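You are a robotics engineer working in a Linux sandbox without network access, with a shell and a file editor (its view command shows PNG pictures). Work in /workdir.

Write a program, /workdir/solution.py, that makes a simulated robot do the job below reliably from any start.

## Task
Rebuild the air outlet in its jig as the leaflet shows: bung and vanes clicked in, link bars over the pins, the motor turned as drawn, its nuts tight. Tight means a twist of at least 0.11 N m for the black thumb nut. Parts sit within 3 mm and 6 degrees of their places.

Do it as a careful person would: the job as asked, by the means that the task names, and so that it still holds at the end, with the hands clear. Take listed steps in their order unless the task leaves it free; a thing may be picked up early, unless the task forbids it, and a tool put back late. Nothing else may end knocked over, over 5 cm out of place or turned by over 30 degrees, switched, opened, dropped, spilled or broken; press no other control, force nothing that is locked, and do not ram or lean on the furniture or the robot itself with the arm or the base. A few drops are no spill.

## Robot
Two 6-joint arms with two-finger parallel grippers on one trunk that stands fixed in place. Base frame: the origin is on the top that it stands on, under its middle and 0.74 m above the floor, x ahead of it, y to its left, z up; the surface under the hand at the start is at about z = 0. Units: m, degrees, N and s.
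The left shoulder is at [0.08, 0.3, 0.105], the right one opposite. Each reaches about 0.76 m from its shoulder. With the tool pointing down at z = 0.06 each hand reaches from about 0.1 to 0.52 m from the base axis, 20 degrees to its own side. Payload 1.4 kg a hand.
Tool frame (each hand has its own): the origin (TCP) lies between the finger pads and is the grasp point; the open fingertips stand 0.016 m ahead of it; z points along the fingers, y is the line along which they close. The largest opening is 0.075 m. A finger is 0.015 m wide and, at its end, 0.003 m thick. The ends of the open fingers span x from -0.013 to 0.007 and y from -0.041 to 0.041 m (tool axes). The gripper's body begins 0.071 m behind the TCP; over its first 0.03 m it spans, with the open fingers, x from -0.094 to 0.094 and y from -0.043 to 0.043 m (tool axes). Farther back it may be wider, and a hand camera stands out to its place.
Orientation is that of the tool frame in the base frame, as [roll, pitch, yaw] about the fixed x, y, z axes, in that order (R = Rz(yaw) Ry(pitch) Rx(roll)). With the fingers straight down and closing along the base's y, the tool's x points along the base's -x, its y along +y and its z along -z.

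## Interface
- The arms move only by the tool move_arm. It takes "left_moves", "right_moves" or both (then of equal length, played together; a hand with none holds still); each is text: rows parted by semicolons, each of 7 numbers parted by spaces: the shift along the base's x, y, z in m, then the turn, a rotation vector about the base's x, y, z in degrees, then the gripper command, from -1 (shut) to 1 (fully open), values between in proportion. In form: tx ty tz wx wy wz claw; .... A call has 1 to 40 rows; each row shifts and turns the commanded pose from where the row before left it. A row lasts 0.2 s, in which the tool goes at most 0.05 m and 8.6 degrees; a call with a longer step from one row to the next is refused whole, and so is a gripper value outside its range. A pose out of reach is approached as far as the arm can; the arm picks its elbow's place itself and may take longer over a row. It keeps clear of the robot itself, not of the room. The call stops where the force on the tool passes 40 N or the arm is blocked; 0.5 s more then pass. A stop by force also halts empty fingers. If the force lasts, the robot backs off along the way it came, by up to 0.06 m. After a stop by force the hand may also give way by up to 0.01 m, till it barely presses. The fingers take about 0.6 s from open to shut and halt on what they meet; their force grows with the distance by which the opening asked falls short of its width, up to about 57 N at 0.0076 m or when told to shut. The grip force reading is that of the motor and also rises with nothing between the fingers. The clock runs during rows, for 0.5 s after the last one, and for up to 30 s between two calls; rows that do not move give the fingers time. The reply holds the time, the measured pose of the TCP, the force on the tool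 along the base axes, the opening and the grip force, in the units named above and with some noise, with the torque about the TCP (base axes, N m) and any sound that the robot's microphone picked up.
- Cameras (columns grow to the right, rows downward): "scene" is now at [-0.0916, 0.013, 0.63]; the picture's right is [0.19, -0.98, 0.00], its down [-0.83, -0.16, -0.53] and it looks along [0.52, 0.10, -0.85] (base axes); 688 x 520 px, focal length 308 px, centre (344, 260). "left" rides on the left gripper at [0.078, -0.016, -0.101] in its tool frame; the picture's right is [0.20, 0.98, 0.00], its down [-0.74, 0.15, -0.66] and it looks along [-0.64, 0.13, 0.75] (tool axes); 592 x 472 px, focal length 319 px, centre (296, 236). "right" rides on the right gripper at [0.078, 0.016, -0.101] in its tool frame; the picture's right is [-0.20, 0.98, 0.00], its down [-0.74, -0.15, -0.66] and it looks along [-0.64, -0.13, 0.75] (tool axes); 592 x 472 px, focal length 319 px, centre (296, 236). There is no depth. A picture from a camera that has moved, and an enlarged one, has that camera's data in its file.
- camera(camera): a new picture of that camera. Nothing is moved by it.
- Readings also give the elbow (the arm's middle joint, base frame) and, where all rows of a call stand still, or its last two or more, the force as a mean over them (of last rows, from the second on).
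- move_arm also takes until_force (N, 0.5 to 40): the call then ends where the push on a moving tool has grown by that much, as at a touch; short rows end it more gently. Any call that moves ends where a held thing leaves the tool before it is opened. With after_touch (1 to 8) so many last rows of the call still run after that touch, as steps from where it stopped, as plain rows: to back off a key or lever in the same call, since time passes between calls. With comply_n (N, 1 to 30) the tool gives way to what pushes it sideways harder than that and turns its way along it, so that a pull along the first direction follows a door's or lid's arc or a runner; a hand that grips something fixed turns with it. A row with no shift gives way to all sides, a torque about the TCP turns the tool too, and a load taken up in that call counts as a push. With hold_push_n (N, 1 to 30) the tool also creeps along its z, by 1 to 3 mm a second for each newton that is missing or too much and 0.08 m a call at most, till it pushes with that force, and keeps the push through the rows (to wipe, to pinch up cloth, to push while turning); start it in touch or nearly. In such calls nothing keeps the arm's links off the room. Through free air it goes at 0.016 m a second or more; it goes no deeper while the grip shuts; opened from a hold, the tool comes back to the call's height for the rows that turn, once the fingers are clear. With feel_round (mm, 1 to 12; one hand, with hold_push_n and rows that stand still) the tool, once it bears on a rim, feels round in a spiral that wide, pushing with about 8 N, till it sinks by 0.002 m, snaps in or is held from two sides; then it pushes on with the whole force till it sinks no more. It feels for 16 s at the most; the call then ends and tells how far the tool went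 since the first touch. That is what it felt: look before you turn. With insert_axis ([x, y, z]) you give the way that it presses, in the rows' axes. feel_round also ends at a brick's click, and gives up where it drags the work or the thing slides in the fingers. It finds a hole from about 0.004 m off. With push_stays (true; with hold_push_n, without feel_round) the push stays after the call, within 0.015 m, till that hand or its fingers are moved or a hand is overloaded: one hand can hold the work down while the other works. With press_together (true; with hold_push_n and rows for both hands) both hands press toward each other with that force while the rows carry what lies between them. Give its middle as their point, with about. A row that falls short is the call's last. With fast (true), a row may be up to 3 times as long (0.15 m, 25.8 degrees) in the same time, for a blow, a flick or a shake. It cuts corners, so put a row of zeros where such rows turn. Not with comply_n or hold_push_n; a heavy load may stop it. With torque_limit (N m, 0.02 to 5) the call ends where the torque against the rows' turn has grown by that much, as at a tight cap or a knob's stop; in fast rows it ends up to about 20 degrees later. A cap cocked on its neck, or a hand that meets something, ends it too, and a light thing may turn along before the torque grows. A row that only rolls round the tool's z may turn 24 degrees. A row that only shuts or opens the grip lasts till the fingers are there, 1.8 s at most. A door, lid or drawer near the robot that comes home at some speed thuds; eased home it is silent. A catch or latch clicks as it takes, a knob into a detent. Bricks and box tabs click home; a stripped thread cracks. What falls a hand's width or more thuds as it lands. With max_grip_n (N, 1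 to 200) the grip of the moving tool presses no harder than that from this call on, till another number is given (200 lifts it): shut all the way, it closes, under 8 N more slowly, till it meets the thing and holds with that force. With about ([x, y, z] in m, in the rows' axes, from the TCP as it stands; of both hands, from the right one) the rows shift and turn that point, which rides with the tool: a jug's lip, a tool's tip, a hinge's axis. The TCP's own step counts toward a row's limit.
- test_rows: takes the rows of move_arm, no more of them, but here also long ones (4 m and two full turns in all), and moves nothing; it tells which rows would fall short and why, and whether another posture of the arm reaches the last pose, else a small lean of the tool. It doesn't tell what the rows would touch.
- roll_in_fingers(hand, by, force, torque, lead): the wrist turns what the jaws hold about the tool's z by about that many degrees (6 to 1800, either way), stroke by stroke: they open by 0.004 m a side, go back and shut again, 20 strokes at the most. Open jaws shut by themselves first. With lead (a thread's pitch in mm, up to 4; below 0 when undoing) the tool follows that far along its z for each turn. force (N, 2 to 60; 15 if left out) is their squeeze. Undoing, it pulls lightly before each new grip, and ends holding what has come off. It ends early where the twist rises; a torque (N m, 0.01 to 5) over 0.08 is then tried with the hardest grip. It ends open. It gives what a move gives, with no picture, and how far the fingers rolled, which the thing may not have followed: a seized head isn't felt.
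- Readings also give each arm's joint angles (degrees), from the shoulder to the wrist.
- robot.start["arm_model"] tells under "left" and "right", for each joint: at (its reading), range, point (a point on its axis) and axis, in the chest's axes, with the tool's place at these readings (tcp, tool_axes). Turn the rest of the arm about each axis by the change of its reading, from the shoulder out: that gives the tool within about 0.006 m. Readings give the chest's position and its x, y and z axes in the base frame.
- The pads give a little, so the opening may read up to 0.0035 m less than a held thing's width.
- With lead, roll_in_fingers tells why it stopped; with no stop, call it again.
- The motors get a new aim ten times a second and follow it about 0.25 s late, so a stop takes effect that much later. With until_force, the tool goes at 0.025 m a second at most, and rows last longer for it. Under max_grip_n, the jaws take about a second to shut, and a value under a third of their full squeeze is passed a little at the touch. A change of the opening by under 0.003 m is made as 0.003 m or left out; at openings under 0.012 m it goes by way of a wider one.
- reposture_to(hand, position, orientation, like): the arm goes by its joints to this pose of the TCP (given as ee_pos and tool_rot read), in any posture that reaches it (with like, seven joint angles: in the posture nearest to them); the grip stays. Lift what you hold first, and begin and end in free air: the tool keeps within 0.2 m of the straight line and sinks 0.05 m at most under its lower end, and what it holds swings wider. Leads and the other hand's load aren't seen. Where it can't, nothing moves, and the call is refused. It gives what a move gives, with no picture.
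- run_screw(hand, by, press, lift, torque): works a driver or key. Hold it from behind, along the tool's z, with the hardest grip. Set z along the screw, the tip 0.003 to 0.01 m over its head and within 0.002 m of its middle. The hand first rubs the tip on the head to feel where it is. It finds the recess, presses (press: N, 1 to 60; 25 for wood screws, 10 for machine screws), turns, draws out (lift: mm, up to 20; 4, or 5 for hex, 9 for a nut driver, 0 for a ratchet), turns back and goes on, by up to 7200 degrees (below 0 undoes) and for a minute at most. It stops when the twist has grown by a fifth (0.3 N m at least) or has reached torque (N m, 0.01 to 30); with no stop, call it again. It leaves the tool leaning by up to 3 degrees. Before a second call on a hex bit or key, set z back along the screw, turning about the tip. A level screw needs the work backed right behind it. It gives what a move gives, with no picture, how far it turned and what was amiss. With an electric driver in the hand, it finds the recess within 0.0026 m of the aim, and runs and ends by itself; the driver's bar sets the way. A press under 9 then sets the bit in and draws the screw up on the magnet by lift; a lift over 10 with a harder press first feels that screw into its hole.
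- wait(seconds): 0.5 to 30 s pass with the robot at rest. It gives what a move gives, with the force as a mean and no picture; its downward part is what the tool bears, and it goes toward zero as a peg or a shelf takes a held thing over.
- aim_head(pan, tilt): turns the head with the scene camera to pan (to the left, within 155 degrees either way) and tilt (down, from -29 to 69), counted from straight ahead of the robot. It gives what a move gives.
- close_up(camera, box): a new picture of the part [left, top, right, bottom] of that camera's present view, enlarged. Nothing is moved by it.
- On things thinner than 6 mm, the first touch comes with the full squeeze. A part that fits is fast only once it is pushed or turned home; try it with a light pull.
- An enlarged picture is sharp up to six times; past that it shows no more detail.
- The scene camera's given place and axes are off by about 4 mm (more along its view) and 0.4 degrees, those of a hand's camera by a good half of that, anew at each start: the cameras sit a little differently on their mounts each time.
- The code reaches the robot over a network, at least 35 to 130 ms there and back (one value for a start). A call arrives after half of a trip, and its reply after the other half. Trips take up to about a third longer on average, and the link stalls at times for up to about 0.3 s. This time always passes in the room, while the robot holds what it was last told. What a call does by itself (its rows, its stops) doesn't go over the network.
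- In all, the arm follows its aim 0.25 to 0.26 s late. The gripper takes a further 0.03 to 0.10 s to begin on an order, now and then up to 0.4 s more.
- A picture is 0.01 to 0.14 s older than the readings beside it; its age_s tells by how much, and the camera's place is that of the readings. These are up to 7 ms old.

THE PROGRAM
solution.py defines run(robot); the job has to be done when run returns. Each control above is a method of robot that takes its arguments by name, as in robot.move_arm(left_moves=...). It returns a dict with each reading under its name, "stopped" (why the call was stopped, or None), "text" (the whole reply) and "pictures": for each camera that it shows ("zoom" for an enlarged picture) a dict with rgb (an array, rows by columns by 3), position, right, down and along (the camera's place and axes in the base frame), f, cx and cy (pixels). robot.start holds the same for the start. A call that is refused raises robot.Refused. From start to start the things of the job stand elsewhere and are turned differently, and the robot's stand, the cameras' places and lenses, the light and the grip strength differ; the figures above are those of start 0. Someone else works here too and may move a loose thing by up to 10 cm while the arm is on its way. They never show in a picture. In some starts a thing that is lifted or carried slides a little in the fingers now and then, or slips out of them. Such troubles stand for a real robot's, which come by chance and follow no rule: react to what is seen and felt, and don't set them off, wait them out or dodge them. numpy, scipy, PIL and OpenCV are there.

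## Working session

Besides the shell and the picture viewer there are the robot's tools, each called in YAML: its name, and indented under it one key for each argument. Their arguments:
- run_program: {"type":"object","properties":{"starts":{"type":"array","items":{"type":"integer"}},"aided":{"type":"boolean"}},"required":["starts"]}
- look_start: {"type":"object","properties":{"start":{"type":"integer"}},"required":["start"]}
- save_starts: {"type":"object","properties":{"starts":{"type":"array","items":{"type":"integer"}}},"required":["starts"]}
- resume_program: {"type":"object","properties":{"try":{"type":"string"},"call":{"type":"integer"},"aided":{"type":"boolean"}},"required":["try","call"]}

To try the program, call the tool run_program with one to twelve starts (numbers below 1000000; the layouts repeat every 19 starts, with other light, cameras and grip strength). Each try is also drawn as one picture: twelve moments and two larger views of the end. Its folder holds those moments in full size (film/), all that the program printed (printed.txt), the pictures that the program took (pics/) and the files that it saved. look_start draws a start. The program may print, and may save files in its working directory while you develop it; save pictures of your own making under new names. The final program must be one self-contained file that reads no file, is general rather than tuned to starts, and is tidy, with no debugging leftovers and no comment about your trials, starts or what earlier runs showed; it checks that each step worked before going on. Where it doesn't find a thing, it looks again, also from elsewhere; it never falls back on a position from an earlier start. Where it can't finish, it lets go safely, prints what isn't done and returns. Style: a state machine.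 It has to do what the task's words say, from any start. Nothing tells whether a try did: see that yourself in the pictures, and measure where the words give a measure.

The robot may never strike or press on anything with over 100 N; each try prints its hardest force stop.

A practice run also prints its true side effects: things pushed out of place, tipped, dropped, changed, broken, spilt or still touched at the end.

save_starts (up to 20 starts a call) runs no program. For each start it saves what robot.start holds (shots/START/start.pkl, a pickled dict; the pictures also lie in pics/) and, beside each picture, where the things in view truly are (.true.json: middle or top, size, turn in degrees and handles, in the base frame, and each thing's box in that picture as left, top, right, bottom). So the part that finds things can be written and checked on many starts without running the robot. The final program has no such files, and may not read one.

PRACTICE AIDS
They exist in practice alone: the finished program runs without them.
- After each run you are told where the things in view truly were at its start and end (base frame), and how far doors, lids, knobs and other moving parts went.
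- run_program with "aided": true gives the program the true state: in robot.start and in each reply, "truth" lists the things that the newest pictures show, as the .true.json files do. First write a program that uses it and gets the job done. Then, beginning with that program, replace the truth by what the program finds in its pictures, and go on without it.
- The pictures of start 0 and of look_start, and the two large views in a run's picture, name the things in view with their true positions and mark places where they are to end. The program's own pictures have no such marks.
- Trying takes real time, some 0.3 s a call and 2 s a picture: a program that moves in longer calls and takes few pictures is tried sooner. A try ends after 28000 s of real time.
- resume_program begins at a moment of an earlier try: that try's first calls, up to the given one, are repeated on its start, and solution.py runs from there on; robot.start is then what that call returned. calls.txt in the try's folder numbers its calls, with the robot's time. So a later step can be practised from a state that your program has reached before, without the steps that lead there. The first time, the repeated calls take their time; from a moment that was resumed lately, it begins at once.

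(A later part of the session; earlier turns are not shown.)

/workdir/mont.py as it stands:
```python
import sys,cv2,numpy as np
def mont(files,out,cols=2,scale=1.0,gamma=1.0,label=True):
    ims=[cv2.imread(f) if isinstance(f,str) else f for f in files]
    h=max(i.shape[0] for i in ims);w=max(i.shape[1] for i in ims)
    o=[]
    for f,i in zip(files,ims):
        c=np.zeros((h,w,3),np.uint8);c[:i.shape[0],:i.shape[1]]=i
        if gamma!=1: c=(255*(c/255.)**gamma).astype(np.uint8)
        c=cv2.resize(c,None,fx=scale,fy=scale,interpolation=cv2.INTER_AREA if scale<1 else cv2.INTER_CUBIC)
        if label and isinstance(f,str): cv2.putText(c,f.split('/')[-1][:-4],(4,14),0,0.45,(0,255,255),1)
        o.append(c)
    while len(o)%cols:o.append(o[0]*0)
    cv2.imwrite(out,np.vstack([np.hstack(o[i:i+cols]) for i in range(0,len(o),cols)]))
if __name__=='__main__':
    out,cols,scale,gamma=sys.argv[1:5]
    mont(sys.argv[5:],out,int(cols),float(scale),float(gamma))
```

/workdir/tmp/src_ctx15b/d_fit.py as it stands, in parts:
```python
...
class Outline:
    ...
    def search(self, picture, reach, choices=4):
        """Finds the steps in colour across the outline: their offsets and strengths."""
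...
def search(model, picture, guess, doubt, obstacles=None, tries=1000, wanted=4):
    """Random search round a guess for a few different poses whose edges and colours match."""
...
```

```bash
cd /workdir && python3 mont.py tmp/m.png 3 0.9 0.9 runs/038_start101/n120.jpg runs/038_start93/n{025,034,035,036}.jpg $(ls runs/038_start101/pics/*_right.png | tail -1); cat > tmp/bs.py <<'E'
import re,glob,numpy as np,sys
for f in sorted(glob.glob('runs/0*_start*/log.txt')):
    if f[5:8]<'023': continue
    L=open(f).read().split('\n'); on=False; lean=None; snap=None; out=[]
    for i,l in enumerate(L):
        if 'drain bung' in l: on=True
        elif re.search(r'vane \d',l): on=False
        if not on: continue
        m=re.search(r'move \w+ final.*lean (\d+)>(\d+)',l)
        if m: lean=m.group(2)
        if '!! snap' in l:
            m=re.search(r'press (\d+) off \[(.*?)\].*F\[(.*?)\]',L[i+1]); p=re.search(r'press (\d+) off \[(.*?)\].*F\[(.*?)\]',L[i-1])
            if m: out.append((int(lean),int(m.group(1)),float(m.group(3).split()[2]),p and float(p.group(3).split()[2])))
    print(f[5:17].split('/')[0][-3:],out,end='; ')
E
python3 tmp/bs.py
```

```text
t20 [(15, 25, 24.2, 21.9)]; t21 [(0, 21, 23.6, 20.4)]; t23 [(15, 21, 22.2, 19.0)]; t24 [(15, 21, 22.3, 20.7)]; t25 [(30, 25, 25.7, 22.8)]; t26 [(0, 21, 25.3, 21.9)]; t27 [(30, 25, 25.5, 20.0)]; t28 [(30, 21, 21.7, 19.5)]; t29 [(0, 21, 24.1, 20.8)]; t30 []; t31 [(15, 21, 20.7, 18.7)]; t32 [(15, 25, 24.6, 20.0)]; t33 [(0, 21, 23.4, 19.6)]; t34 [(15, 21, 23.3, 21.2)]; t35 [(0, 21, 24.2, 19.9)]; t36 [(0, 21, 24.3, 19.7)]; t37 [(30, 21, 20.9, 18.4)]; t38 [(0, 17, 22.6, 17.8)]; t39 [(15, 21, 21.1, 20.1)]; t40 [(15, 21, 22.2, 20.8)]; t41 [(15, 17, 24.6, 20.1)]; t42 [(15, 21, 22.4, 20.0)]; t43 [(0, 17, 21.7, 18.3)]; t44 [(30,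 25, 24.2, 21.7)]; t45 [(0, 21, 25.4, 21.4)]; t46 [(0, 17, 20.9, 19.3)]; t47 [(0, 21, 26.0, 20.7)]; t48 [(0, 21, 23.8, 20.6)]; t49 [(15, 25, 25.6, 19.9)]; t50 [(15, 21, 21.7, 19.6)]; t51 [(15, 21, 21.0, 18.8)]; t52 [(30, 25, 24.0, 19.8)]; t53 [(15, 21, 21.5, 19.8)]; t54 [(15, 21, 21.1, 20.4)]; t55 [(0, 21, 23.5, 21.2)]; t56 [(30, 0, -3.0, 20.4)]; t51 []; t57 [(0, 21, 24.6, 19.8)]; t58 [(15, 21, 20.0, 17.8)]; t59 [(0, 21, 24.1, 20.4)]; t60 [(30, 21, 24.5, 20.8)]; t61 [(15, 21, 23.4, 20.5)]; t62 [(15, 25, 23.3, 20.8)]; t63 [(30, 21, 20.5, 20.3)]; t64 [(0, 17, 22.5, 18.8)]; t65 [(0, 21, 23.9, 19.6)]; t66 [(0, 21, 24.1, 20.0)]; t67 [(15, 21, 22.0, 20.2)]; t68 [(15, 25, 22.4, 20.2)]; rt0 []; rt1 []; t10 []; t11 []; rt2 []; rt3 []; rt4 []; rt5 []; rt6 []; rt7 []; rt8 []; rt9 []; t19 []; t20 []; t21 []; t22 []; t23 []; t24 []; t25 []; t26 []; t27 []; t28 []; t29 []; t30 []; t69 [(15, 21, 21.2, 18.5)]; t70 [(15, 25, 24.0, 20.6)]; t71 [(0, 21, 23.5, 21.3)]; t72 [(15, 21, 25.4, 22.0)]; t73 [(15, 21, 22.6, 21.1)]; t74 [(0, 17, 21.8, 17.0)]; t75 [(30, 25, 24.9, 20.7)]; t76 [(0, 21, 25.7, 21.6)]; t77 [(15, 25, 24.4, 21.7)]; t78 [(0, 21, 24.2, 18.6)]; t79 [(15, 21, 23.4, 20.7)]; t80 [(15, 21, 24.0, 21.1)]; 100 [(0, 17, 22.1, 19.2)]; 101 [(30, 21, 22.6, 19.2)]; 102 [(0, 17, 21.5, 17.8)]; 107 [(15, 17, 22.0, 19.1)]; t88 [(30, 21, 23.8, 19.6)]; t93 []; t94 [(30, 0, -0.5, 21.5)]; t95 [(0, 17, 23.9, 18.7)]; t96 [(15, 17, 19.8, 17.7)]; t97 [(0, 17, 21.1, 18.3)]; t98 [(30, 17, 20.7, 17.8)]; t99 [(30, 25, 24.9, 21.4)]; 
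```

View /workdir/tmp/m.png

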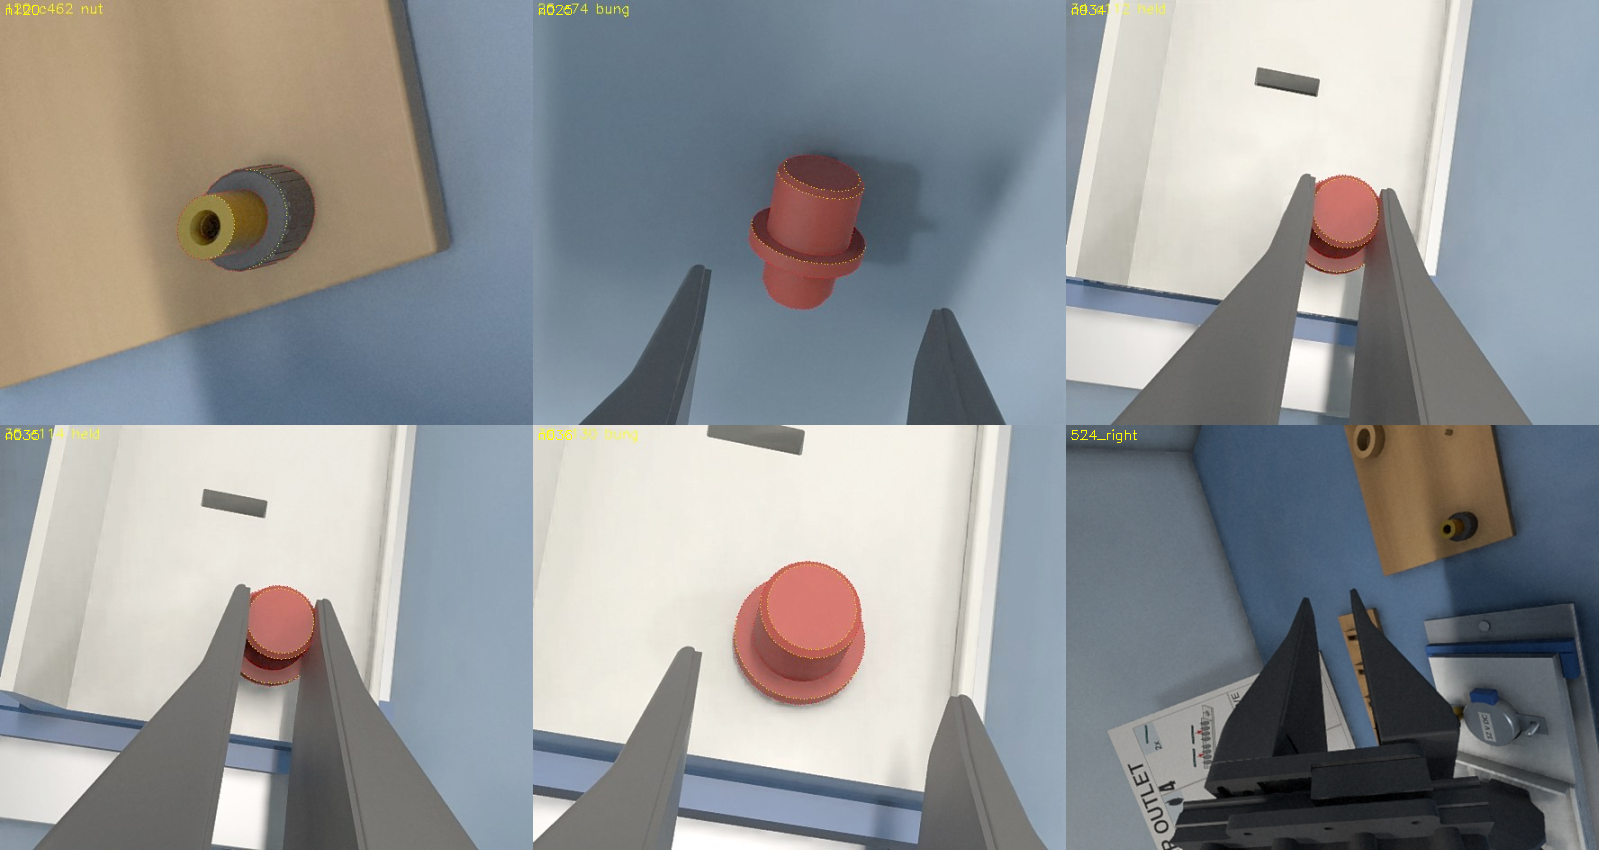

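```bash
cd /workdir; wc -l src/*.py; cat src/f_kinds.py; cat src/h_plan.py
```

```text
   113 src/a_head.py
   195 src/b_shape.py
   161 src/c_models.py
   376 src/d_fit.py
   357 src/e_arm.py
   142 src/f_kinds.py
   150 src/g_world.py
   252 src/h_plan.py
   114 src/i_scout.py
   568 src/j_job.py
  2428 total

# ----------------------------------------------------- kinds of things, ways to hold them

def hand(point, yaw=0.0, tilt=0.0):
    """A tool pose that points down, but for a tilt ahead about the line along which it closes."""
    return pose(point, rot(EZ * yaw) @ rot(-EY * tilt) @ np.diag([-1.0, 1.0, -1.0]))


class Grasp:
    """The pads meet at a point of the part, some depth ahead of the TCP (mm, degrees).

    Where that leaves only the very tips, the hand goes down by touch before it shuts.
    """

    def __init__(self, point, depth, yaw, tilt, width, cost, turned=0 * EX, flat=True, opening=None):
        self.width, self.cost, self.flat, self.by_touch = width * MM, cost, flat, depth > 14
        self.pads = pose(np.multiply(point, MM)) @ turn(turned, DEG) @ hand((0, 0, 0), yaw * DEG, tilt * DEG)
        self.pose = self.pads @ shift(z=-depth * MM)
        self.opening = (opening or np.clip(width + 18, 34, 66)) * MM

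    def spares(self, shape):
        """Whether the shut fingers keep off a shape of the part."""
        balls = finger_balls(self.width)
        return shape.distance(apply(self.pose, balls[:, :3]), balls[:, 3]).min() > 1 * MM


class Kind:
    """What is known beforehand of a kind of thing.

    downs: the ways in which it can lie, the usual one first.  turns: how many turns about
    its z look alike.  entry: how far over its seat it first meets the work.  push: the most
    that it is pushed home with (N).  plain: the share of its outline that a good view shows.
    askew: by how many degrees it may seem to lean when it lies flat.  glimpse: the share of
    it that has to be in view if the match is a striking one.
    """

    def __init__(self, name, model, count, downs=(-EZ,), turns=1, grasps=(), entry=0.0, push=0, clicks=False,
                 plain=0.76, askew=6, glimpse=1.0):
        self.name, self.model, self.count, self.push, self.clicks = name, model, count, push, clicks
        self.plain, self.askew, self.glimpse = plain, askew * DEG, glimpse
        self.grasps, self.entry, self.round = list(grasps), entry * MM, turns > 2
        self.symmetries = flat_pose(0, 0, 0, np.arange(turns) * 2 * np.pi / turns)
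        corners = model.shape.triangles.reshape(-1, 3)
        self.corners = corners[ConvexHull(corners).vertices]
        self.dots = np.r_[dots(model.shape, 50)[0], self.corners[::len(self.corners) // 16 + 1]]
        self.middle, self.size = (corners.min(0) + corners.max(0)) / 2, np.ptp(corners, axis=0).max()
        self.rests = []
        for down in unit(downs):
            axis = EY if abs(down[2]) > 0.99 else unit(np.cross(down, -EZ))
            rest = turn(axis, np.arccos(-down[2]))
            self.rests.append(shift(*-apply(rest, self.middle)[:2], -apply(rest, self.corners)[:, 2].min()) @ rest)

    def squared(self, placed):
        """The pose of a round thing spun till its y is level."""
        return placed @ turn(EZ, np.arctan2(placed[2, 1], placed[2, 0])) if self.round else placed

    def sits(self, placed, seat, distance, angle):
        """Whether a pose is near a seat, in any of the turns that look alike."""
        if self.round:
            placed = placed @ turn(EZ, -yaw_of(inv(seat) @ placed))
        return any(close_to(placed @ alike, seat, distance, angle) for alike in self.symmetries)

    def laid(self, placed):
        """The pose turned into one of the ways to lie, if it is nearly in one."""
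        for rest in self.rests:
            up = self.squared(placed)[:3, :3] @ rest[2, :3]
            if up[2] > np.cos(self.askew):
                middle = apply(placed, self.middle)
                return pose(middle, rot(np.cross(up, EZ))) @ pose(-middle) @ placed
        return placed

    def doubt(self, placed, *values):
        """Covariance in own axes of errors of the middle along and about the base's axes (mm, degrees)."""
        change = adjoint(pose(self.middle))
        return change @ spread(*values, of=placed) @ change.T

    def around(self, placed, margin):
        """Points that enclose the thing with a margin."""
        ways = np.r_[np.eye(3), -np.eye(3)]
        return (apply(placed, self.corners)[:, None] + margin * ways).reshape(-1, 3)


def loaded_rack(holders):
    vanes = [("black|grey", 2, dots(join(BLADE.at(t) for t in holders), 60))] if holders else []
    return Model(RACK.shape + join(VANE_BODY.at(t) for t in holders), *RACK.patches, *vanes)


def fallen_vane_grasps():
    """A fallen vane is taken across its blade, by its tongue, or by its faces from whichever side is up."""
    for t in TILTS:
        for yaw in (90, -90):
            if abs(t) <= 120:
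                yield Grasp((-4, 0, 31), 17 if abs(t) >= 60 else 9, yaw, t, 56, 9, flat=False)
            if 60 <= abs(t) <= 120:
                yield Grasp((-12.4, 0, 31.1), 17, yaw, t, 49.7, 12, -68 * EY, flat=False, opening=62)
            if (grasp := Grasp((0, 0, -8), 12.5, yaw, t, 16.5, 8, flat=False, opening=27)).spares(VANE_BODY):
                yield grasp
        for yaw, aside in product((0, 180), (-10, -5, 0, 5, 10)):
            point = apply(hand((-4.5, 0, 28), yaw * DEG, t * DEG), (aside, 0, -17 + abs(aside) / 6))
            grasp = Grasp(point, 7, yaw, t, 3.2, 5 + abs(aside) / 10, opening=20)
            if grasp.spares(FLANGE + TONGUE + box(14.5, 21.3, -7, 7, 36.5, 40.5)) and min(point[::2] - (4, 38)) < 0:
                yield grasp


TILTS = list(range(-180, 180, 15))
FRAMES = Kind("frame", FRAME, 1)
LEAFLETS = Kind("leaflet", LEAFLET, 1)
RACKS = Kind("vane board", loaded_rack(HOLDERS), 2, glimpse=0.25)
RAIL_BOARDS = Kind("link board", RAILS, 1, turns=2, glimpse=0.25)
TRAYS = Kind("motor board", TRAY, 1, glimpse=0.25)
BUNGS = Kind("bung", BUNG, 1, (-EZ, (-4, 0, 1), (-2, 0, -1), EZ), 24,
             [Grasp((0, 0, 21 + 2 * abs(np.sin(t * DEG))), 11, 0, t, 16, abs(t - 7.5) / 30, flat=False) for t in TILTS],
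             10.6, 33, True)
VANES = Kind("vane", VANE, 8, ((0, 14, 1), (0, -14, 1)), 1,
             [Grasp((-4, 0, 39), 7, yaw, t, 3.2, abs(t - 12) / 25 + yaw / 180)
              for yaw in (0, 180) for t in range(-20, 51, 5)] + list(fallen_vane_grasps()),
             10.4, 29, True, plain=0.68, glimpse=0.5)
BARS = Kind("link bar", BAR, 2, (-EZ,), 2,
            [Grasp((0, y, 5.5 + abs(t) / 25), 12, -90, t, 12, abs(t - 5) / 30 + abs(y - 3) / 25)
             for y in (3, -35, 41) for t in range(-25, 46, 10)], 14, 13, plain=0.92, askew=20)
MOTORS = Kind("motor", MOTOR, 1, (-EZ, EZ), 1,
              [Grasp((0, -2.9, 19.5), 11, yaw, t, 40.7, abs(t) / 30) for yaw in (0, 180) for t in range(-24, 41, 8)]
              + [grasp for yaw in range(0, 360, 12) for t in range(-24, 41, 8)
                 if (grasp := Grasp((0, 0, 19.5), 11, yaw, t, 35, 1 + abs(t) / 30, flat=False)).spares(PLUG + EARS)],
              14.2, 9, plain=0.6)
NUTS = Kind("nut", NUT, 2, (-EX, EZ, -EZ), 24,
            [Grasp((0, 0, 18.5), 11, 0, t, 18, 0, flat=False) for t in TILTS + [-48, -51, -54, -67, 132, 129, 126, 113]]
            + [Grasp((0, 0, 11.5), 11, 0, t, 23, 2, roll * EX) for roll in (90, -90) for t in (0, 7.5)], 9.3, 5)
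BOARD_KINDS = (RACKS, RAIL_BOARDS, TRAYS)
KINDS = (FRAMES, LEAFLETS, *BOARD_KINDS, BARS, MOTORS, BUNGS, NUTS, VANES)

# The leaflet's steps, in their order: what goes where in the frame's axes.
# A nut is put on where its thread begins, and wound down from there.
THREAD = 3.5
LEAFLET_STEPS = (
    [("drain bung", BUNGS, shift(*np.r_[DRAIN, DECK - 10.6] * MM))]
    + [("vane %d" % (k + 1), VANES, shift(0, y * MM, DECK * MM)) for k, y in enumerate(SLOTS)]
    + [("link bar %d" % (k + 1), BARS, shift(PIN * MM, np.mean(SLOTS[4 * k:4 * k + 4]) * MM, (DECK + 40) * MM))
       for k in (0, 1)]
    + [("motor", MOTORS, shift(*np.r_[WELL, DECK - 11] * MM))]
    + [("nut %d" % (k + 1), NUTS, shift(x * MM, WELL[1] * MM, (DECK + EAR - 11 + THREAD) * MM))
       for k, x in enumerate(STUDS)])

# ------------------------------------------------------------------------- planning

def spacing(middles, radii, others, other_radii):
    """The narrowest gap between two sets of balls."""
    squares = (np.sum(middles ** 2, -1)[..., None] + np.sum(others ** 2, -1)[..., None, :]
               - 2 * middles @ others.swapaxes(-1, -2))
    return (np.sqrt(np.abs(squares)) - radii[:, None] - other_radii).min((-1, -2))


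class Space:
    """The room that one arm has among the things, the walls and the rest of the robot."""

    MARGIN, FLOOR = 0.018, 0.06
    NO_LOAD = np.zeros((0, 4))
    SIGHT = unit((-78, 0, 101))
    # Among an arm's balls: those of its foot and upper arm, those of its hand, those that the robot
    # itself guards, and how much slimmer it takes the links, the gripper, the camera and the fingers.
    TRUNK, HAND, GUARDED = slice(7), slice(15, None), np.r_[7:28, 28:88:5]
    SLIMMER = np.repeat([12, 0, 25, 3], [15, 9, 4, 60]) * MM

    def __init__(self, world, arm, other, posture, without=(), caution=1.0):
        self.arm, self.chain, self.caution = arm, arm.chain, caution
        far, right, left = world.walls()
        middles, radii = other.chain.balls(posture, other.gap)
        balls = np.r_[np.c_[middles, radii][radii > 0.012], [(*other.chain.tool(posture)[:3, 3], 0.05)],
                      MAST_BALLS + (0, 0, 0, 0.008)]
        self.solids = join([world.shapes(without), solid((far + 0.02, -2, 0), (2, 2, 2)),
                            solid((-2, -2, 0), (2, right, 2)), solid((-2, left, 0), (2, 2, 2))]
                           + [BASE_PLATE.at(a.chain.foot) for a in (arm, other)]
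                           + [solid(ball[:3] - ball[3], ball[:3] + ball[3], ball[3]) for ball in balls])

    def clearance(self, q, gap, load=NO_LOAD, floor=0.0):
        """How far postures keep from everything; the farther from the fingertips, the more is allowed for."""
        middles, radii = self.chain.balls(q, gap, load)
        own = spacing(middles[..., self.HAND, :], radii[self.HAND], middles[..., self.TRUNK, :], radii[self.TRUNK])
        middles, radii = middles[..., 3:, :], radii[3:]
        radii = radii + max(self.caution, -0.2) * np.minimum(0.35 * radii, 6 * MM) - 0.5 * MM
        return np.min([self.solids.distance(middles, radii).min(-1), (middles[..., 2] - radii).min(-1) - floor,
                       own, self.leeway(q)], 0)

    def leeway(self, q):
        """How far postures keep from where the robot, going by its readings, would turn the arm aside."""
        middles, radii = self.arm.motors.balls(q - self.arm.calibration.error(q, 0), OPEN / 2)
        outer = middles[..., self.GUARDED, :], (radii - self.SLIMMER)[self.GUARDED]
        guard = spacing(*outer, GUARD_BALLS[:, :3], GUARD_BALLS[:, 3])
        own = spacing(outer[0][..., 4:, :], outer[1][4:], middles[..., self.TRUNK, :], radii[self.TRUNK] + 0.016)
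        return np.minimum(guard, own) - 0.003 - 0.011 * self.caution

    def rate(self, tools, grasps, rise):
        """The cost of some grasps at tool poses, to be left backward when empty and upward when loaded.

        Postures like those in which the arm has just had a mishap cost more.
        """
        stages = np.array([tools, tools @ shift(z=-0.03), shift(z=rise) @ tools, standoff(tools)])
        q, room = self.chain.solve(stages)
        room = room.min(0)
        ok = room > 3 * DEG
        cost = np.full(ok.shape, np.inf)
        openings, widths = (np.broadcast_to(x, ok.shape)[ok] for x in zip(*((g.opening, g.width) for g in grasps)))
        clear = np.full(ok.sum(), 0.03)
        for stage, gap in ((0, openings), (0, widths), (1, openings), (2, widths)):
            left = clear > 0
            clear[left] = np.minimum(clear[left], self.clearance(q[stage][ok][left], gap[left]))
        reach = np.linalg.norm(tools[ok][:, :2, 3] - self.chain.points[0, :2], axis=1)
        slant = np.arccos(-tools[ok][:, 2, :3] @ self.SIGHT)
        room = np.minimum(room[ok], self.arm.motors.solve(stages[:, ok])[1].min(0))
        excess = np.array([1 - clear / (4 * MM), 1 - room / (15 * DEG), 7 * (reach - 0.35), slant / (15 * DEG) - 4])
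        cost[ok] = np.where(clear > 0, np.maximum(0, excess).sum(0), np.inf)
        for posture in self.arm.mishaps:
            cost += 2 * np.exp(-np.sum((q[0] - posture) ** 2, -1) / (25 * DEG) ** 2)
        return cost

    def viewpoints(self):
        """Postures, clear of everything, from which to look round."""
        x, y, _ = self.chain.points[0]
        q, room = self.chain.solve(np.array([
            hand((x + reach * np.cos(bearing), y + reach * np.sin(bearing), height), bearing + yaw * DEG, tilt * DEG)
            for bearing in np.arange(-90, 91, 15) * DEG for reach in (0.16, 0.24, 0.32, 0.42)
            for height, tilt in ((0.125, -5), (0.15, 8), (0.21, 24)) for yaw in (-80, -40, 0, 40, 80)]))
        q = q[room > 5 * DEG]
        return q[self.clearance(q, OPEN, floor=self.FLOOR) > self.MARGIN + 0.005]

    def raised(self, q):
        """Postures over a given one, the higher ones tipped up as far as need be."""
        tool, jacobian = self.chain.jacobian(q)
        goals = [[pose(tool[:3, 3] + (0, 0, up), rot(-tip * DEG * jacobian[3:, 1]) @ tool[:3, :3])
                  for tip in (0, 8, 16, 25, 35, 50)] for up in (0.025, 0.05, 0.08, 0.11, 0.15)]
        found, room = self.chain.solve(np.array(goals))
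        return [row[ok][0] for row, ok in zip(found, room > 4 * DEG) if ok.any()]

    def route(self, goal, gap, load):
        """Postures through which the arm gets to a goal, well clear of everything, or None."""
        floor = self.FLOOR
        ends = np.array([self.arm.true_angles(), goal])
        tips = self.chain.tool(ends)[:, :3, 3]
        draws = ends[0] + RANDOM.choice([0, 0.5, 1], (150, 1)) * (ends[1] - ends[0])
        draws += RANDOM.normal((0, -12, 0, -5, 0, 0), (12, 12, 15, 12, 8, 15), draws.shape) * DEG
        draws = np.clip(draws, *(self.chain.range + (0.1, -0.1)).T)
        draws = draws[(draws[:, 2] > 35 * DEG) & (self.clearance(draws, gap, load, floor) > self.MARGIN)]
        nodes = np.array([*ends, *self.raised(ends[0]), *self.raised(ends[1]), *draws[:50]])
        lengths = np.linalg.norm((nodes[:, None] - nodes) * (1, 1.2, 1, 0.6, 0.5, 0.3), axis=2) + 0.05

        def free(a, b, share):
            qs = np.linspace(a, b, int(np.abs(b - a).max() / (2 * DEG)) + 3)
            away = np.linalg.norm(self.chain.tool(qs)[:, None, :3, 3] - tips, axis=2)
            for height, start, slope in ((floor, above, 0.6), (-1, beside, 0.3)):
                need = np.minimum(self.MARGIN, (start - 2 * MM + slope * away).min(1))
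                if np.any(self.clearance(qs, gap, load, height) < np.where(need > 0, share * need, need)):
                    return False
            return True

        above, beside = self.clearance(ends, gap, load, floor), self.clearance(ends, gap, load, -1)
        for share in (1, 0.3):
            graph, known = lengths.copy(), set()
            for _ in range(250):
                before = dijkstra(graph, indices=1, return_predecessors=True)[1]
                if before[0] < 0:
                    break
                way = [0]
                while way[-1] != 1:
                    way.append(before[way[-1]])
                for a, b in zip(way, way[1:]):
                    if (a, b) not in known and not free(nodes[a], nodes[b], share):
                        graph[a, b] = graph[b, a] = 0
                        break
                    known.add((a, b))
                else:
                    return nodes[way]
        return None


def standoff(tools):
    """From where a part is first looked at before it is taken."""
    return shift(z=0.022) @ tools @ shift(z=-0.025)


class Move:
    """One carry: which arm takes a part how, and where it puts it or which other arm takes it how."""

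    def __init__(self, arm, grasp, taken, put, final, taker, cost):
        self.arm, self.grasp, self.taken, self.put = arm, grasp, taken, put
        self.final, self.taker, self.cost = final, taker, cost


def plan_move(world, spaces, thing, seat, hold=None):
    """The first carry of the cheapest way to bring a part to its seat, or None.

    Where no grasp suits both places, the part is set down on the way, once or more.
    A fallen vane can't be stood on the table, so it goes from hand to hand in the air.
    A part in the hand goes on as it is held.
    """
    kind = thing.kind
    groups = [(space, kind.grasps, np.array([grasp.pose for grasp in kind.grasps])) for space in spaces]
    groups += [(space, [hold.grasp], inv(hold.pose)[None]) for space in spaces if hold and space.arm is hold.arm]
    ways = [(space.arm, grasp) for space, grasps, _ in groups for grasp in grasps]
    own = np.array([grasp.cost / 2 for _, grasp in ways])

    def rate(places, rise):
        """For each place and way: the cost, and the turn of the part that gives it."""
        costs = np.concatenate([space.rate(places[:, None, None] @ kind.symmetries[:, None] @ tools, grasps, rise)
                                for space, grasps, tools in groups], 2)
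        return costs.min(1) + own, costs.argmin(1)

    (start,), (start_turn,) = rate(thing.pose[None], 0.02)
    if hold:
        start = np.r_[np.full(len(ways) - 1, np.inf), 0]
    places, ahead, meetings = seat[None], np.zeros(1), {}
    costs, turns = rate(places, kind.entry + 0.012)
    if kind is VANES and np.isfinite(start).any() and (start + costs[0] + own).min() > 8:
        seating = costs[0, :2 * len(kind.grasps)].reshape(2, -1).copy()
        held = np.concatenate([tools for *_, tools in groups])
        for giver, taker, taking in zip(spaces, spaces[::-1], seating[::-1]):
            mine = [way for way, (arm, grasp) in enumerate(ways)
                    if arm is giver.arm and (np.isfinite(start[way]) or not grasp.flat)]
            for k, cost, *meeting in hand_overs(giver, [ways[way][1] for way in mine], held[mine], taker, taking):
                if cost < costs[0, mine[k]] + own[mine[k]]:
                    costs[0, mine[k]], meetings[mine[k]] = cost, meeting
    if np.isfinite(start).any() and (start + costs[0]).min() > 3.5:
        spots, spot_costs = relay_places(world, thing)
        for batch in spots:
            more = rate(batch, 0.02)
            places, costs, turns = np.r_[places, batch], np.r_[costs, more[0]], np.r_[turns, more[1]]
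        spot_costs = np.r_[0, spot_costs] + 2.5
        ahead = np.r_[ahead, spot_costs[1:] + (50 if hold else np.inf)]
        for _ in range(3):
            holding = (costs + ahead[:, None]).min(0)
            holding[2 * len(kind.grasps):] = np.inf
            ahead[1:] = np.minimum(ahead, spot_costs + (costs + holding).min(1))[1:]
    total = start + costs + ahead[:, None]
    place, way = np.unravel_index(total.argmin(), total.shape)
    if not np.isfinite(total.min()):
        return None
    put, taker = places[place] @ kind.symmetries[turns[place, way]], None
    if place == 0 and way in meetings:
        put, taker = meetings[way]
    return Move(*ways[way], kind.symmetries[start_turn[way]], put, place == 0 and not taker, taker, total.min())


MEETING_POINTS = (0.23, 0, 0.17), (0.3, 0.05, 0.16), (0.3, -0.05, 0.16)


def hand_overs(giver, grasps, tools, taker, seating):
    """Yields, for some ways of holding a vane, the cost and pose of the best place in the air for the other hand
    to take it, and how that hand does.  seating is what each of its grasps costs at the seat.
    """
    turns = [axes for axes in Rotation.random(4000, random_state=0).as_matrix() if axes[2, 2] > 0.2]
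    places = np.array([pose(MEETING_POINTS[k % 3], axes) for k, axes in enumerate(turns)]) @ pose(-VANES.middle)
    openings = np.array([grasp.opening for grasp in grasps])
    middles, radii = map(np.array, zip(*map(hand_balls, tools, openings)))
    pairings = np.array([cost + crowding(spacing(middles, radii[0], *hand_balls(grasp.pose, grasp.opening)))
                         for cost, grasp in zip(seating, VANES.grasps)])
    chosen = np.where(np.isfinite(pairings.min(0)), pairings.argmin(0), -1)
    for k in set(chosen) - {-1}:
        grasp, ways = VANES.grasps[k], np.flatnonzero(chosen == k)
        taking = taker.rate(places @ grasp.pose, [grasp], 0) + seating[k]
        best = np.argsort(taking)[:200]
        costs = giver.rate(places[best, None] @ tools[ways], [grasps[way] for way in ways], 0) + taking[best, None]
        place, way = np.nonzero(np.isfinite(costs))
        hands = [space.chain.balls(space.chain.solve(places[best[place]] @ held)[0], gap) for space, held, gap in (
            (giver, tools[ways[way]], openings[ways[way]]), (taker, grasp.pose, grasp.opening))]
        costs[place, way] += crowding(spacing(*hands[0], *hands[1]))
        for way, column in zip(ways, costs.T):
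            yield way, column.min(), places[best[column.argmin()]], (taker.arm, grasp)


def crowding(room):
    """What it costs for two hands to come so near each other."""
    return np.where(room > 6 * MM, np.maximum(0, 4 - room / (5 * MM)), np.inf)


def relay_places(world, thing):
    """Poses in which a part may be set down on bare table, spot by spot, and their costs."""
    kind = thing.kind
    points, room = world.free_spots(thing)
    merit = np.minimum(room, 0.1) - 0.15 * np.abs(np.hypot(points[:, 0] - 0.06, abs(points[:, 1]) - 0.3) - 0.28)
    merit -= 0.1 * np.abs(points[:, 1])
    others = world.shapes([thing])
    batches, costs = [], []
    while len(points) and len(batches) < 8:
        best = merit.argmax()
        yaws = np.arange(0, 360, 30) * DEG
        found = [(flat_pose(*points[best], yaw) @ rest, 0.7 * k - 10 * merit[best] + 1)
                 for k, rest in enumerate(kind.rests)
                 for yaw in (yaws[:-(-12 // len(kind.symmetries))] if abs(rest[2, 2]) > 0.99 else yaws)]
        found = [(t, cost) for t, cost in found if others.distance(apply(t, kind.dots)).min() > 0.02]
        if found:
            batches.append(np.array([t for t, _ in found]))
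            costs += [cost for _, cost in found]
        keep = np.linalg.norm(points - points[best], axis=1) > 0.09
        points, merit = points[keep], merit[keep]
    return batches, np.array(costs)
```

```bash
cd /workdir; cat tmp/refr.py; cat exp/dbg.py; ls runs/038_start101 | head -50; ls runs/038_start101/snap*
```

```text
"""replays the frame fits of runs from the snapshots with the current src; usage: refr.py out RUN..."""
import sys,re,io,zlib,base64; sys.path.insert(0,'/workdir')
from dev import *
import dev
G=vars(dev)
def restore(path):
    class Un(pickle.Unpickler):
        def find_class(s,m,n): return G[n] if n in G and isinstance(G[n],type) and not m.startswith(('numpy','scipy','builtins')) else super().find_class(m,n)
        def persistent_load(s,p):
            if p[0]=='robot': return None
            if p[0]=='kind': return next(k for k in KINDS if k.name==p[1])
            if p[0]=='class': return G[p[1]]
            if p[0]=='start': return dict(arm_model=p[1])
            if p[0]=='reply': return p[1]
            o=Picture.__new__(Picture); o.f,o.centre,o.size,o.pose,o.covered=p[1:]; return o
    return Un(io.BytesIO(zlib.decompress(open(path,'rb').read()))).load()
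def cases(run,want=lambda *a:True):
    D=dump(run); held={d['call']:d for d in D if d['what']=='held'}; fol=[d for d in D if d['what']=='follow']
    job=None; lines=open('runs/%s/log.txt'%run).read().split('\n'); done=0
    for i,l in enumerate(lines):
        m=re.match(r'\s*(\d+) (\S.*?) (\w+) t\d+ real\d+ (\w+)',l)
        if m:
            call,name,state,side=int(m.group(1)),m.group(2),m.group(3),m.group(4)
            if state=='choose' and os.path.exists('runs/%s/snap%04d.z'%(run,call)): job=restore('runs/%s/snap%04d.z'%(run,call)); done=call
        m=re.search(r'gap ([\d.]+)',l)
        if m: gap=float(m.group(1))*MM
        m=re.match(r'\s*(\d+)\s+frame (True|False) ([\d.]+) n(\d+)',l)
        if not m or job is None or state in('find',): continue
        c=int(m.group(1)); pic(run,c) ; f=dev._PM[run][c]; p=load(f)
        arm=min(job.arms,key=lambda a:a.side!=side); eye=job.eyes[arm]
        if state in('insert','reach_nut','set_down'):
            last=[d for d in fol if d['call']<=c][-1]; arm=next(a for a in job.arms if a.side==last['side']); eye=job.eyes[arm]
        for d in fol:
            if done<d['call']<=c: next(a for a in job.arms if a.side==d['side']).set_angles(d['q'])
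        done=c
        if state=='reach_nut': gap=0.042
        p.tints-=np.float32(eye.cast); arm.set_angles(arm.motors.solve(p.pose@inv(eye.told_mount))[0]); p.pose=eye.pose(); arm.gap=gap
        p.hide(fingers(gap).at(inv(eye.mount)))
        step=next(s for s in job.steps if s.name==name); thing=step.thing
        if thing is None:
            taken=[o.thing for o in job.steps]
            thing=step.thing=max((t for t in job.world.things if t.kind is step.kind and t not in taken),key=lambda t:-1 if t.pose is None else t.pose[1,3])
        without=[]
        if state in('insert','set_down'):
            without=[thing]
            if c in held: p.cover+=thing.kind.model.shape.mute().at(inv(eye.mount)@held[c]['H0'])
        else: thing.pose=job.world.frame@step.seat; thing.board=None
        yield run,c,name,state,l,job,eye,p,without
MOT=os.environ.get('MOT')=='1'
if __name__=='__main__':
    out=[]
    for run in sys.argv[2:]:
        for run,c,name,state,l,job,eye,p,without in cases(run):
            w=job.world
            for t in w.known(MOTORS): t.fast=name.startswith('nut') and MOT
            arm=eye.arm; cal=arm.calibration
            obst=w.shapes([w.things[0],*w.clicked_in(),*without],w.frame[:3,3],0.3).at(inv(p.pose)); model=w.model(w.things[0])
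            guess,slope=cal.expect(arm.q,eye.mount,w.frame); doubt=slope@cal.doubt@slope.T; wide=4*doubt+spread(2,2,2,1,1,1)
            def chi(f):
                a=as_six(inv(guess)@f.pose); return a@np.linalg.solve(doubt+f.covariance+spread(.05,.05,.05,.02,.02,.02),a)
            fits=[fit_shape(model.shape,[p],guess,wide,obst,(10,6,4,3))]
            if fits[0].support-.003*chi(fits[0])<0.8:
                for dd in (doubt+spread(2,2,2,.7,.7,.7),2*doubt):
                    o=locate(model,p,guess,dd,obst,2500); fits.append(fit_shape(model.shape,[p],o.pose,wide,obst,(4,3),guess))
            best=max(fits,key=lambda f:f.support-.002*chi(f)); t=arm.tool()
            ok=best.support-.002*chi(best)>=.6 and best.count>=80
            obs=dict(side=arm.side,q=arm.q.copy(),slack=cal.slack.copy(),mount=eye.mount,frame=w.frame,pose=best.pose,cov=best.covariance,model=cal.start['arm_model'])
            if ok: cal.observe(arm.q,eye.mount,w.frame,best)
            out.append(dict(obs=obs,run=run,call=c,name=name,state=state,line=l,fits=[(f.support,f.count,chi(f)) for f in fits],best=(best.support,best.count,chi(best)),moved=(arm.tool()-t)[:3,3]*1000,ok=ok))
        print(run,len(out),flush=True)
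    pickle.dump(out,open(sys.argv[1],'wb'))
# ---- development hooks (never part of the final program)
import pickle,time,sys
np.set_printoptions(precision=1,suppress=True,linewidth=200)
LOGF=open('log.txt','w'); T0=time.time(); DUMP=[]; NOTE=[0]; JOB=[None]; SAVE=[True]
def L(*a):
    j=JOB[0]; print('%4d'%CALLS[0],*a,file=LOGF,flush=True)
def six(T): return as_six(T)*np.r_[[1000]*3,[1/DEG]*3]
def note(tag,pic,*items):
    im=np.ascontiguousarray((255*(pic.rgb[:,:,::-1]/255.)**.6).astype(np.uint8))
    for sh,T in items:
        o=Outline(sh,T,pic,step=4,most=3000)
        for p,b in zip(np.round(o.pixels).astype(int),o.border): im[p[1],p[0]]=(0,0,255) if b else (0,255,255)
    NOTE[0]+=1; cv2.putText(im,'%d c%d %s'%(NOTE[0],CALLS[0],tag),(4,14),0,.5,(0,255,255),1); cv2.imwrite('n%03d.jpg'%NOTE[0],im,[1,88]); return 'n%03d'%NOTE[0]
CALLS=[0]; LIMIT=[2700]; SKIP=[True]; SNAP=[None]
class Cut(Exception): pass
class Counted:
    def __init__(s,r): s.r=r; s.start=r.start; s.Refused=r.Refused
    def __getattr__(s,n):
        def f(**k):
            if time.time()-T0>LIMIT[0] or CALLS[0]>1800: raise Cut()
            r=getattr(s.r,n)(**k); CALLS[0]+=1
            if r.get('heard') or r.get('stopped'): L('   !!',r.get('heard'),r.get('stopped'))
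            return r
        return f
_look=Eye.look
def look(s,*a,**k):
    p=_look(s,*a,**k); p.call=CALLS[0]; p.eye=s; return p
Eye.look=look
_locate=locate
def locate(model,picture,guess,doubt,obstacles=None,tries=1000):
    f=_locate(model,picture,guess,doubt,obstacles,tries); who=sys._getframe(1).f_code.co_name
    LAST.append((model,picture,guess,f)); return f
LAST=[]; STATE=[None]
_fit=Scout.fit
def fit(s,picture,thing,guesses,doubts,expected):
    LAST.clear(); r=_fit(s,picture,thing,guesses,doubts,expected); m,p,g,f=max(LAST,key=lambda x:x[3].merit); T=p.pose@f.pose
    L('   fit',thing.kind.name,'OK' if r is not None else 'NO','sup %.2f n%d col %.2f sh %.2f'%(f.support,f.count,f.colour,f.share),'at',apply(T,thing.kind.middle)*1000,'yaw %.0f up %.2f'%(yaw_of(T)/DEG,T[2,2]),'moved',six(inv(g)@f.pose),note(thing.kind.name,p,(m.shape,f.pose)))
    DUMP.append(dict(what='fit',call=p.call,eye=p.eye.name,cast=p.eye.cast,pose=p.pose,kind=thing.kind.name,T=T,sup=f.support,n=f.count,col=f.colour,share=f.share,strayed=thing.strayed,state=STATE[0],holders=[v.holder for v in s.world.things if v.board is thing],obst=[(t.kind.name,t.pose) for t in s.world.known() if t is not thing and t.board is not thing],gap=p.eye.arm and p.eye.arm.gap,mount=p.eye.arm and p.eye.mount,ok=r is not None,doubts=doubts,guesses=guesses)); return r
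Scout.fit=fit
_fitf=fit_frame; LASTF=[None]
def fit_frame(*a):
    LASTF[0]=_fitf(*a); return LASTF[0]
_ff=Eye.find_frame
def ff(s,picture,model,frame,obstacles=None):
    t=s.arm.tool(); ok=_ff(s,picture,model,frame,obstacles); f=LASTF[0]; u=s.arm.tool()
    L('   frame',ok,'%.2f n%d m%.2f'%(f.support,f.count,f.merit),'tcp moved',(u[:3,3]-t[:3,3])*1000,rotvec(u@inv(t))/DEG,note('frame',picture,(model.shape,f.pose)) if not ok or f.support<.85 else ''); return ok
Eye.find_frame=ff
_nt=World.note_table
def nt(s,p):
    _nt(s,p); DUMP.append(dict(what='survey',call=p.call,eye=p.eye.name,cast=p.eye.cast,pose=p.pose,covered=np.packbits(p.covered))); L('  survey',p.eye.name,p.pose[:3,3]*1000,'walls',np.array(s.walls())*1000,'lost',[t.kind.name for t in s.lost()])
World.note_table=nt
_lal=Job.look_at_load
def lal(s,*d):
    h=s.hold; H=h.pose; LAST.clear(); r=_lal(s,*d); fs=[x for x in LAST if x[0] is h.thing.kind.model]; p=fs[0][1]
    L('   held',' '.join('%.2f/%.2f'%(x[3].support,x[3].colour) for x in fs),'shift',(h.placed()[:3,3]-(h.arm.tool()@H)[:3,3])*1000,rotvec(inv(H)@h.pose)/DEG,note('held',p,(fs[0][0].shape,inv(s.eye.mount)@h.pose)))
    DUMP.append(dict(what='held',call=p.call,eye=p.eye.name,cast=p.eye.cast,pose=p.pose,kind=h.thing.kind.name,H0=H,H=h.pose,mount=s.eye.mount,gap=h.arm.gap,pads=h.grasp.pads,grasp=h.grasp.pose)); return r
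Job.look_at_load=lal
def where(j):
    a=j.arm; r=a.reply; o='F%s gap %.1f'%(np.array(r[a.side+'_ft_force']),a.gap*1000)
    if j.hold and j.move: d=j.hold.placed()@inv(j.move.put); o='off %s %s '%((j.hold.placed()[:3,3]-j.move.put[:3,3])*1000,rotvec(d)/DEG)+o
    return o
for _n in ('steer','press'):
    def _w(f,n):
        def g(s,goal,*a,**k):
            f(s,goal,*a,**k); t=s.tool(); L('     ',n,('%.0f'%np.linalg.norm(a[0])) if n=='press' else (t[:3,3]-goal[:3,3])*1000,where(JOB[0]))
        return g
    setattr(Arm,_n,_w(getattr(Arm,_n),_n))
_follow=Arm.follow
def follow(s,path,rest=2,free=True,**k):
    q0=s.q.copy(); b=s.true_angles(); lag=s.lag.copy(); a0=s.motors.solve(s.aim)[0]
    _follow(s,path,rest,free,**k); DUMP.append(dict(what='follow',call=CALLS[0],side=s.side,q0=q0,begin=b,path=np.array(path),lag=lag,a0=a0,aim=s.motors.solve(s.aim)[0],q=s.q.copy(),true=s.true_angles(),free=free,state=STATE[0],F=s.reply[s.side+'_ft_force']))
Arm.follow=follow
_swing=Job.swing
def swing(s,a,b,*r,**k):
    try: _swing(s,a,b,*r,**k)
    finally:
        t=s.arm.tool(); L('      swing %.0f>%.0f'%(a,b),'at %.0f'%(wrap(yaw_of(t)-yaw_of(s.nut_tools(0)))/DEG),'M',s.arm.torque*100,'off',(t-s.nut_tools(0))[:3,3]*1000,where(s))
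Job.swing=swing
import io,zlib,base64,copy
class Pk(pickle.Pickler):
    def persistent_id(s,o):
        if isinstance(o,Counted): return ('robot',)
        if isinstance(o,Kind): return ('kind',o.name)
        if isinstance(o,Picture): return ('pic',o.f,o.centre,o.size,o.pose,o.covered)
        if isinstance(o,dict) and 'arm_model' in o: return ('start',o['arm_model'])
        if isinstance(o,dict) and 'pictures' in o: return ('reply',{k:v for k,v in o.items() if k!='pictures'})
        if isinstance(o,type) and globals().get(o.__name__) is o: return ('class',o.__name__)
def snapshot(j):
    b=io.BytesIO(); Pk(b,2).dump(j); open('snap%04d.z'%CALLS[0],'wb').write(zlib.compress(b.getvalue()))
def restore(data,robot):
    class Un(pickle.Unpickler):
        def persistent_load(s,p):
            if p[0]=='robot': return robot
            if p[0]=='kind': return next(k for k in KINDS if k.name==p[1])
            if p[0]=='class': return globals()[p[1]]
            if p[0]=='start': return dict(arm_model=p[1])
            if p[0]=='reply': return p[1]
            o=Picture.__new__(Picture); o.f,o.centre,o.size,o.pose,o.covered=p[1:]; return o
    return Un(io.BytesIO(zlib.decompress(base64.b64decode(data)))).load()
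_finish=Job.finish
def finish(s):
    if SKIP[0] and not s.step.done and s.world.frame is not None:
        print('SKIPPED',s.step.name); L('SKIPPED',s.step.name); s.let_go(); s.step.done=True; s.step.effort=s.step.setbacks=0; return State.CHOOSE
    return _finish(s)
Job.finish=finish
for _s in State:
    if _s is State.DONE: continue
    def _w(f,n):
        def g(s):
            JOB[0]=s; STATE[0]=n; L(s.step.name,n,'t%.0f real%.0f'%(s.arm.reply['time_s'],time.time()-T0),s.arm.side,where(s))
            if n=='choose':
                try: snapshot(s)
                except Exception as e: L('no snapshot',repr(e))
            try: r=f(s)
            except Exception as e: L('  SETBACK',repr(e)); raise
            if n=='plan' and r in (State.PICK,State.INSERT,State.SET_DOWN,State.HAND_OVER):
                m=s.move; L('  move',m.arm.side,'final' if m.final else 'meet' if m.taker else 'relay','w%.0f'%(m.grasp.width*1000),'cost %.1f'%m.cost,'to',m.put[:3,3]*1000,'lean %.0f>%.0f'%tuple(np.arccos(np.clip(-(T@m.grasp.pose)[2,2],-1,1))/DEG for T in (s.step.thing.pose,m.put)))
            if n=='survey':
                for t in s.world.things:
                    if not t.board: L('WORLD',t.kind.name,None if t.pose is None else (t.middle*1000,round(yaw_of(t.pose)/DEG)))
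                l=s.world.known(LEAFLETS)
                if l: cv2.imwrite('leaf.png',s.scene.look(apply(l[0].pose@LEAN,np.array([(0,210,0),(130,210,0),(0,0,0),(130,0,0)])*MM),6).rgb[:,:,::-1])
            return r
        return g
    setattr(Job,_s.name.lower(),_w(getattr(Job,_s.name.lower()),_s.name.lower()))
def run(robot):
    r=Counted(robot)
    try:
        if SNAP[0]:
            CALLS[0]=SNAP[0][0]; j=restore(SNAP[0][1],r); j.survey=lambda: State.CHOOSE
        else: j=Job(r)
        j.run()
    except Cut: print('CUT OFF in',j.step.name)
    finally: pickle.dump(DUMP,open('dump.pkl','wb'))
    print('calls',CALLS[0],'real %.0f'%(time.time()-T0))
calls.txt
dump.pkl
film
film.png
leaf.png
log.txt
n001.jpg
n002.jpg
n003.jpg
n004.jpg
n005.jpg
n006.jpg
n007.jpg
n008.jpg
n009.jpg
n010.jpg
n011.jpg
n012.jpg
n013.jpg
n014.jpg
n015.jpg
n016.jpg
n017.jpg
n018.jpg
n019.jpg
n020.jpg
n021.jpg
n022.jpg
n023.jpg
n024.jpg
n025.jpg
n026.jpg
n027.jpg
n028.jpg
n029.jpg
n030.jpg
n031.jpg
n032.jpg
n033.jpg
n034.jpg
n035.jpg
n036.jpg
n037.jpg
n038.jpg
n039.jpg
n040.jpg
n041.jpg
n042.jpg
n043.jpg
n044.jpg
runs/038_start101/snap0065.z
runs/038_start101/snap0094.z
runs/038_start101/snap0116.z
runs/038_start101/snap0139.z
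runs/038_start101/snap0162.z
runs/038_start101/snap0185.z
runs/038_start101/snap0212.z
runs/038_start101/snap0233.z
runs/038_start101/snap0254.z
runs/038_start101/snap0278.z
runs/038_start101/snap0299.z
runs/038_start101/snap0323.z
runs/038_start101/snap0359.z
runs/038_start101/snap0448.z
runs/038_start101/snap0460.z
runs/038_start101/snap0462.z
runs/038_start101/snap0464.z
runs/038_start101/snap0466.z
runs/038_start101/snap0468.z
runs/038_start101/snap0470.z
runs/038_start101/snap0472.z
```

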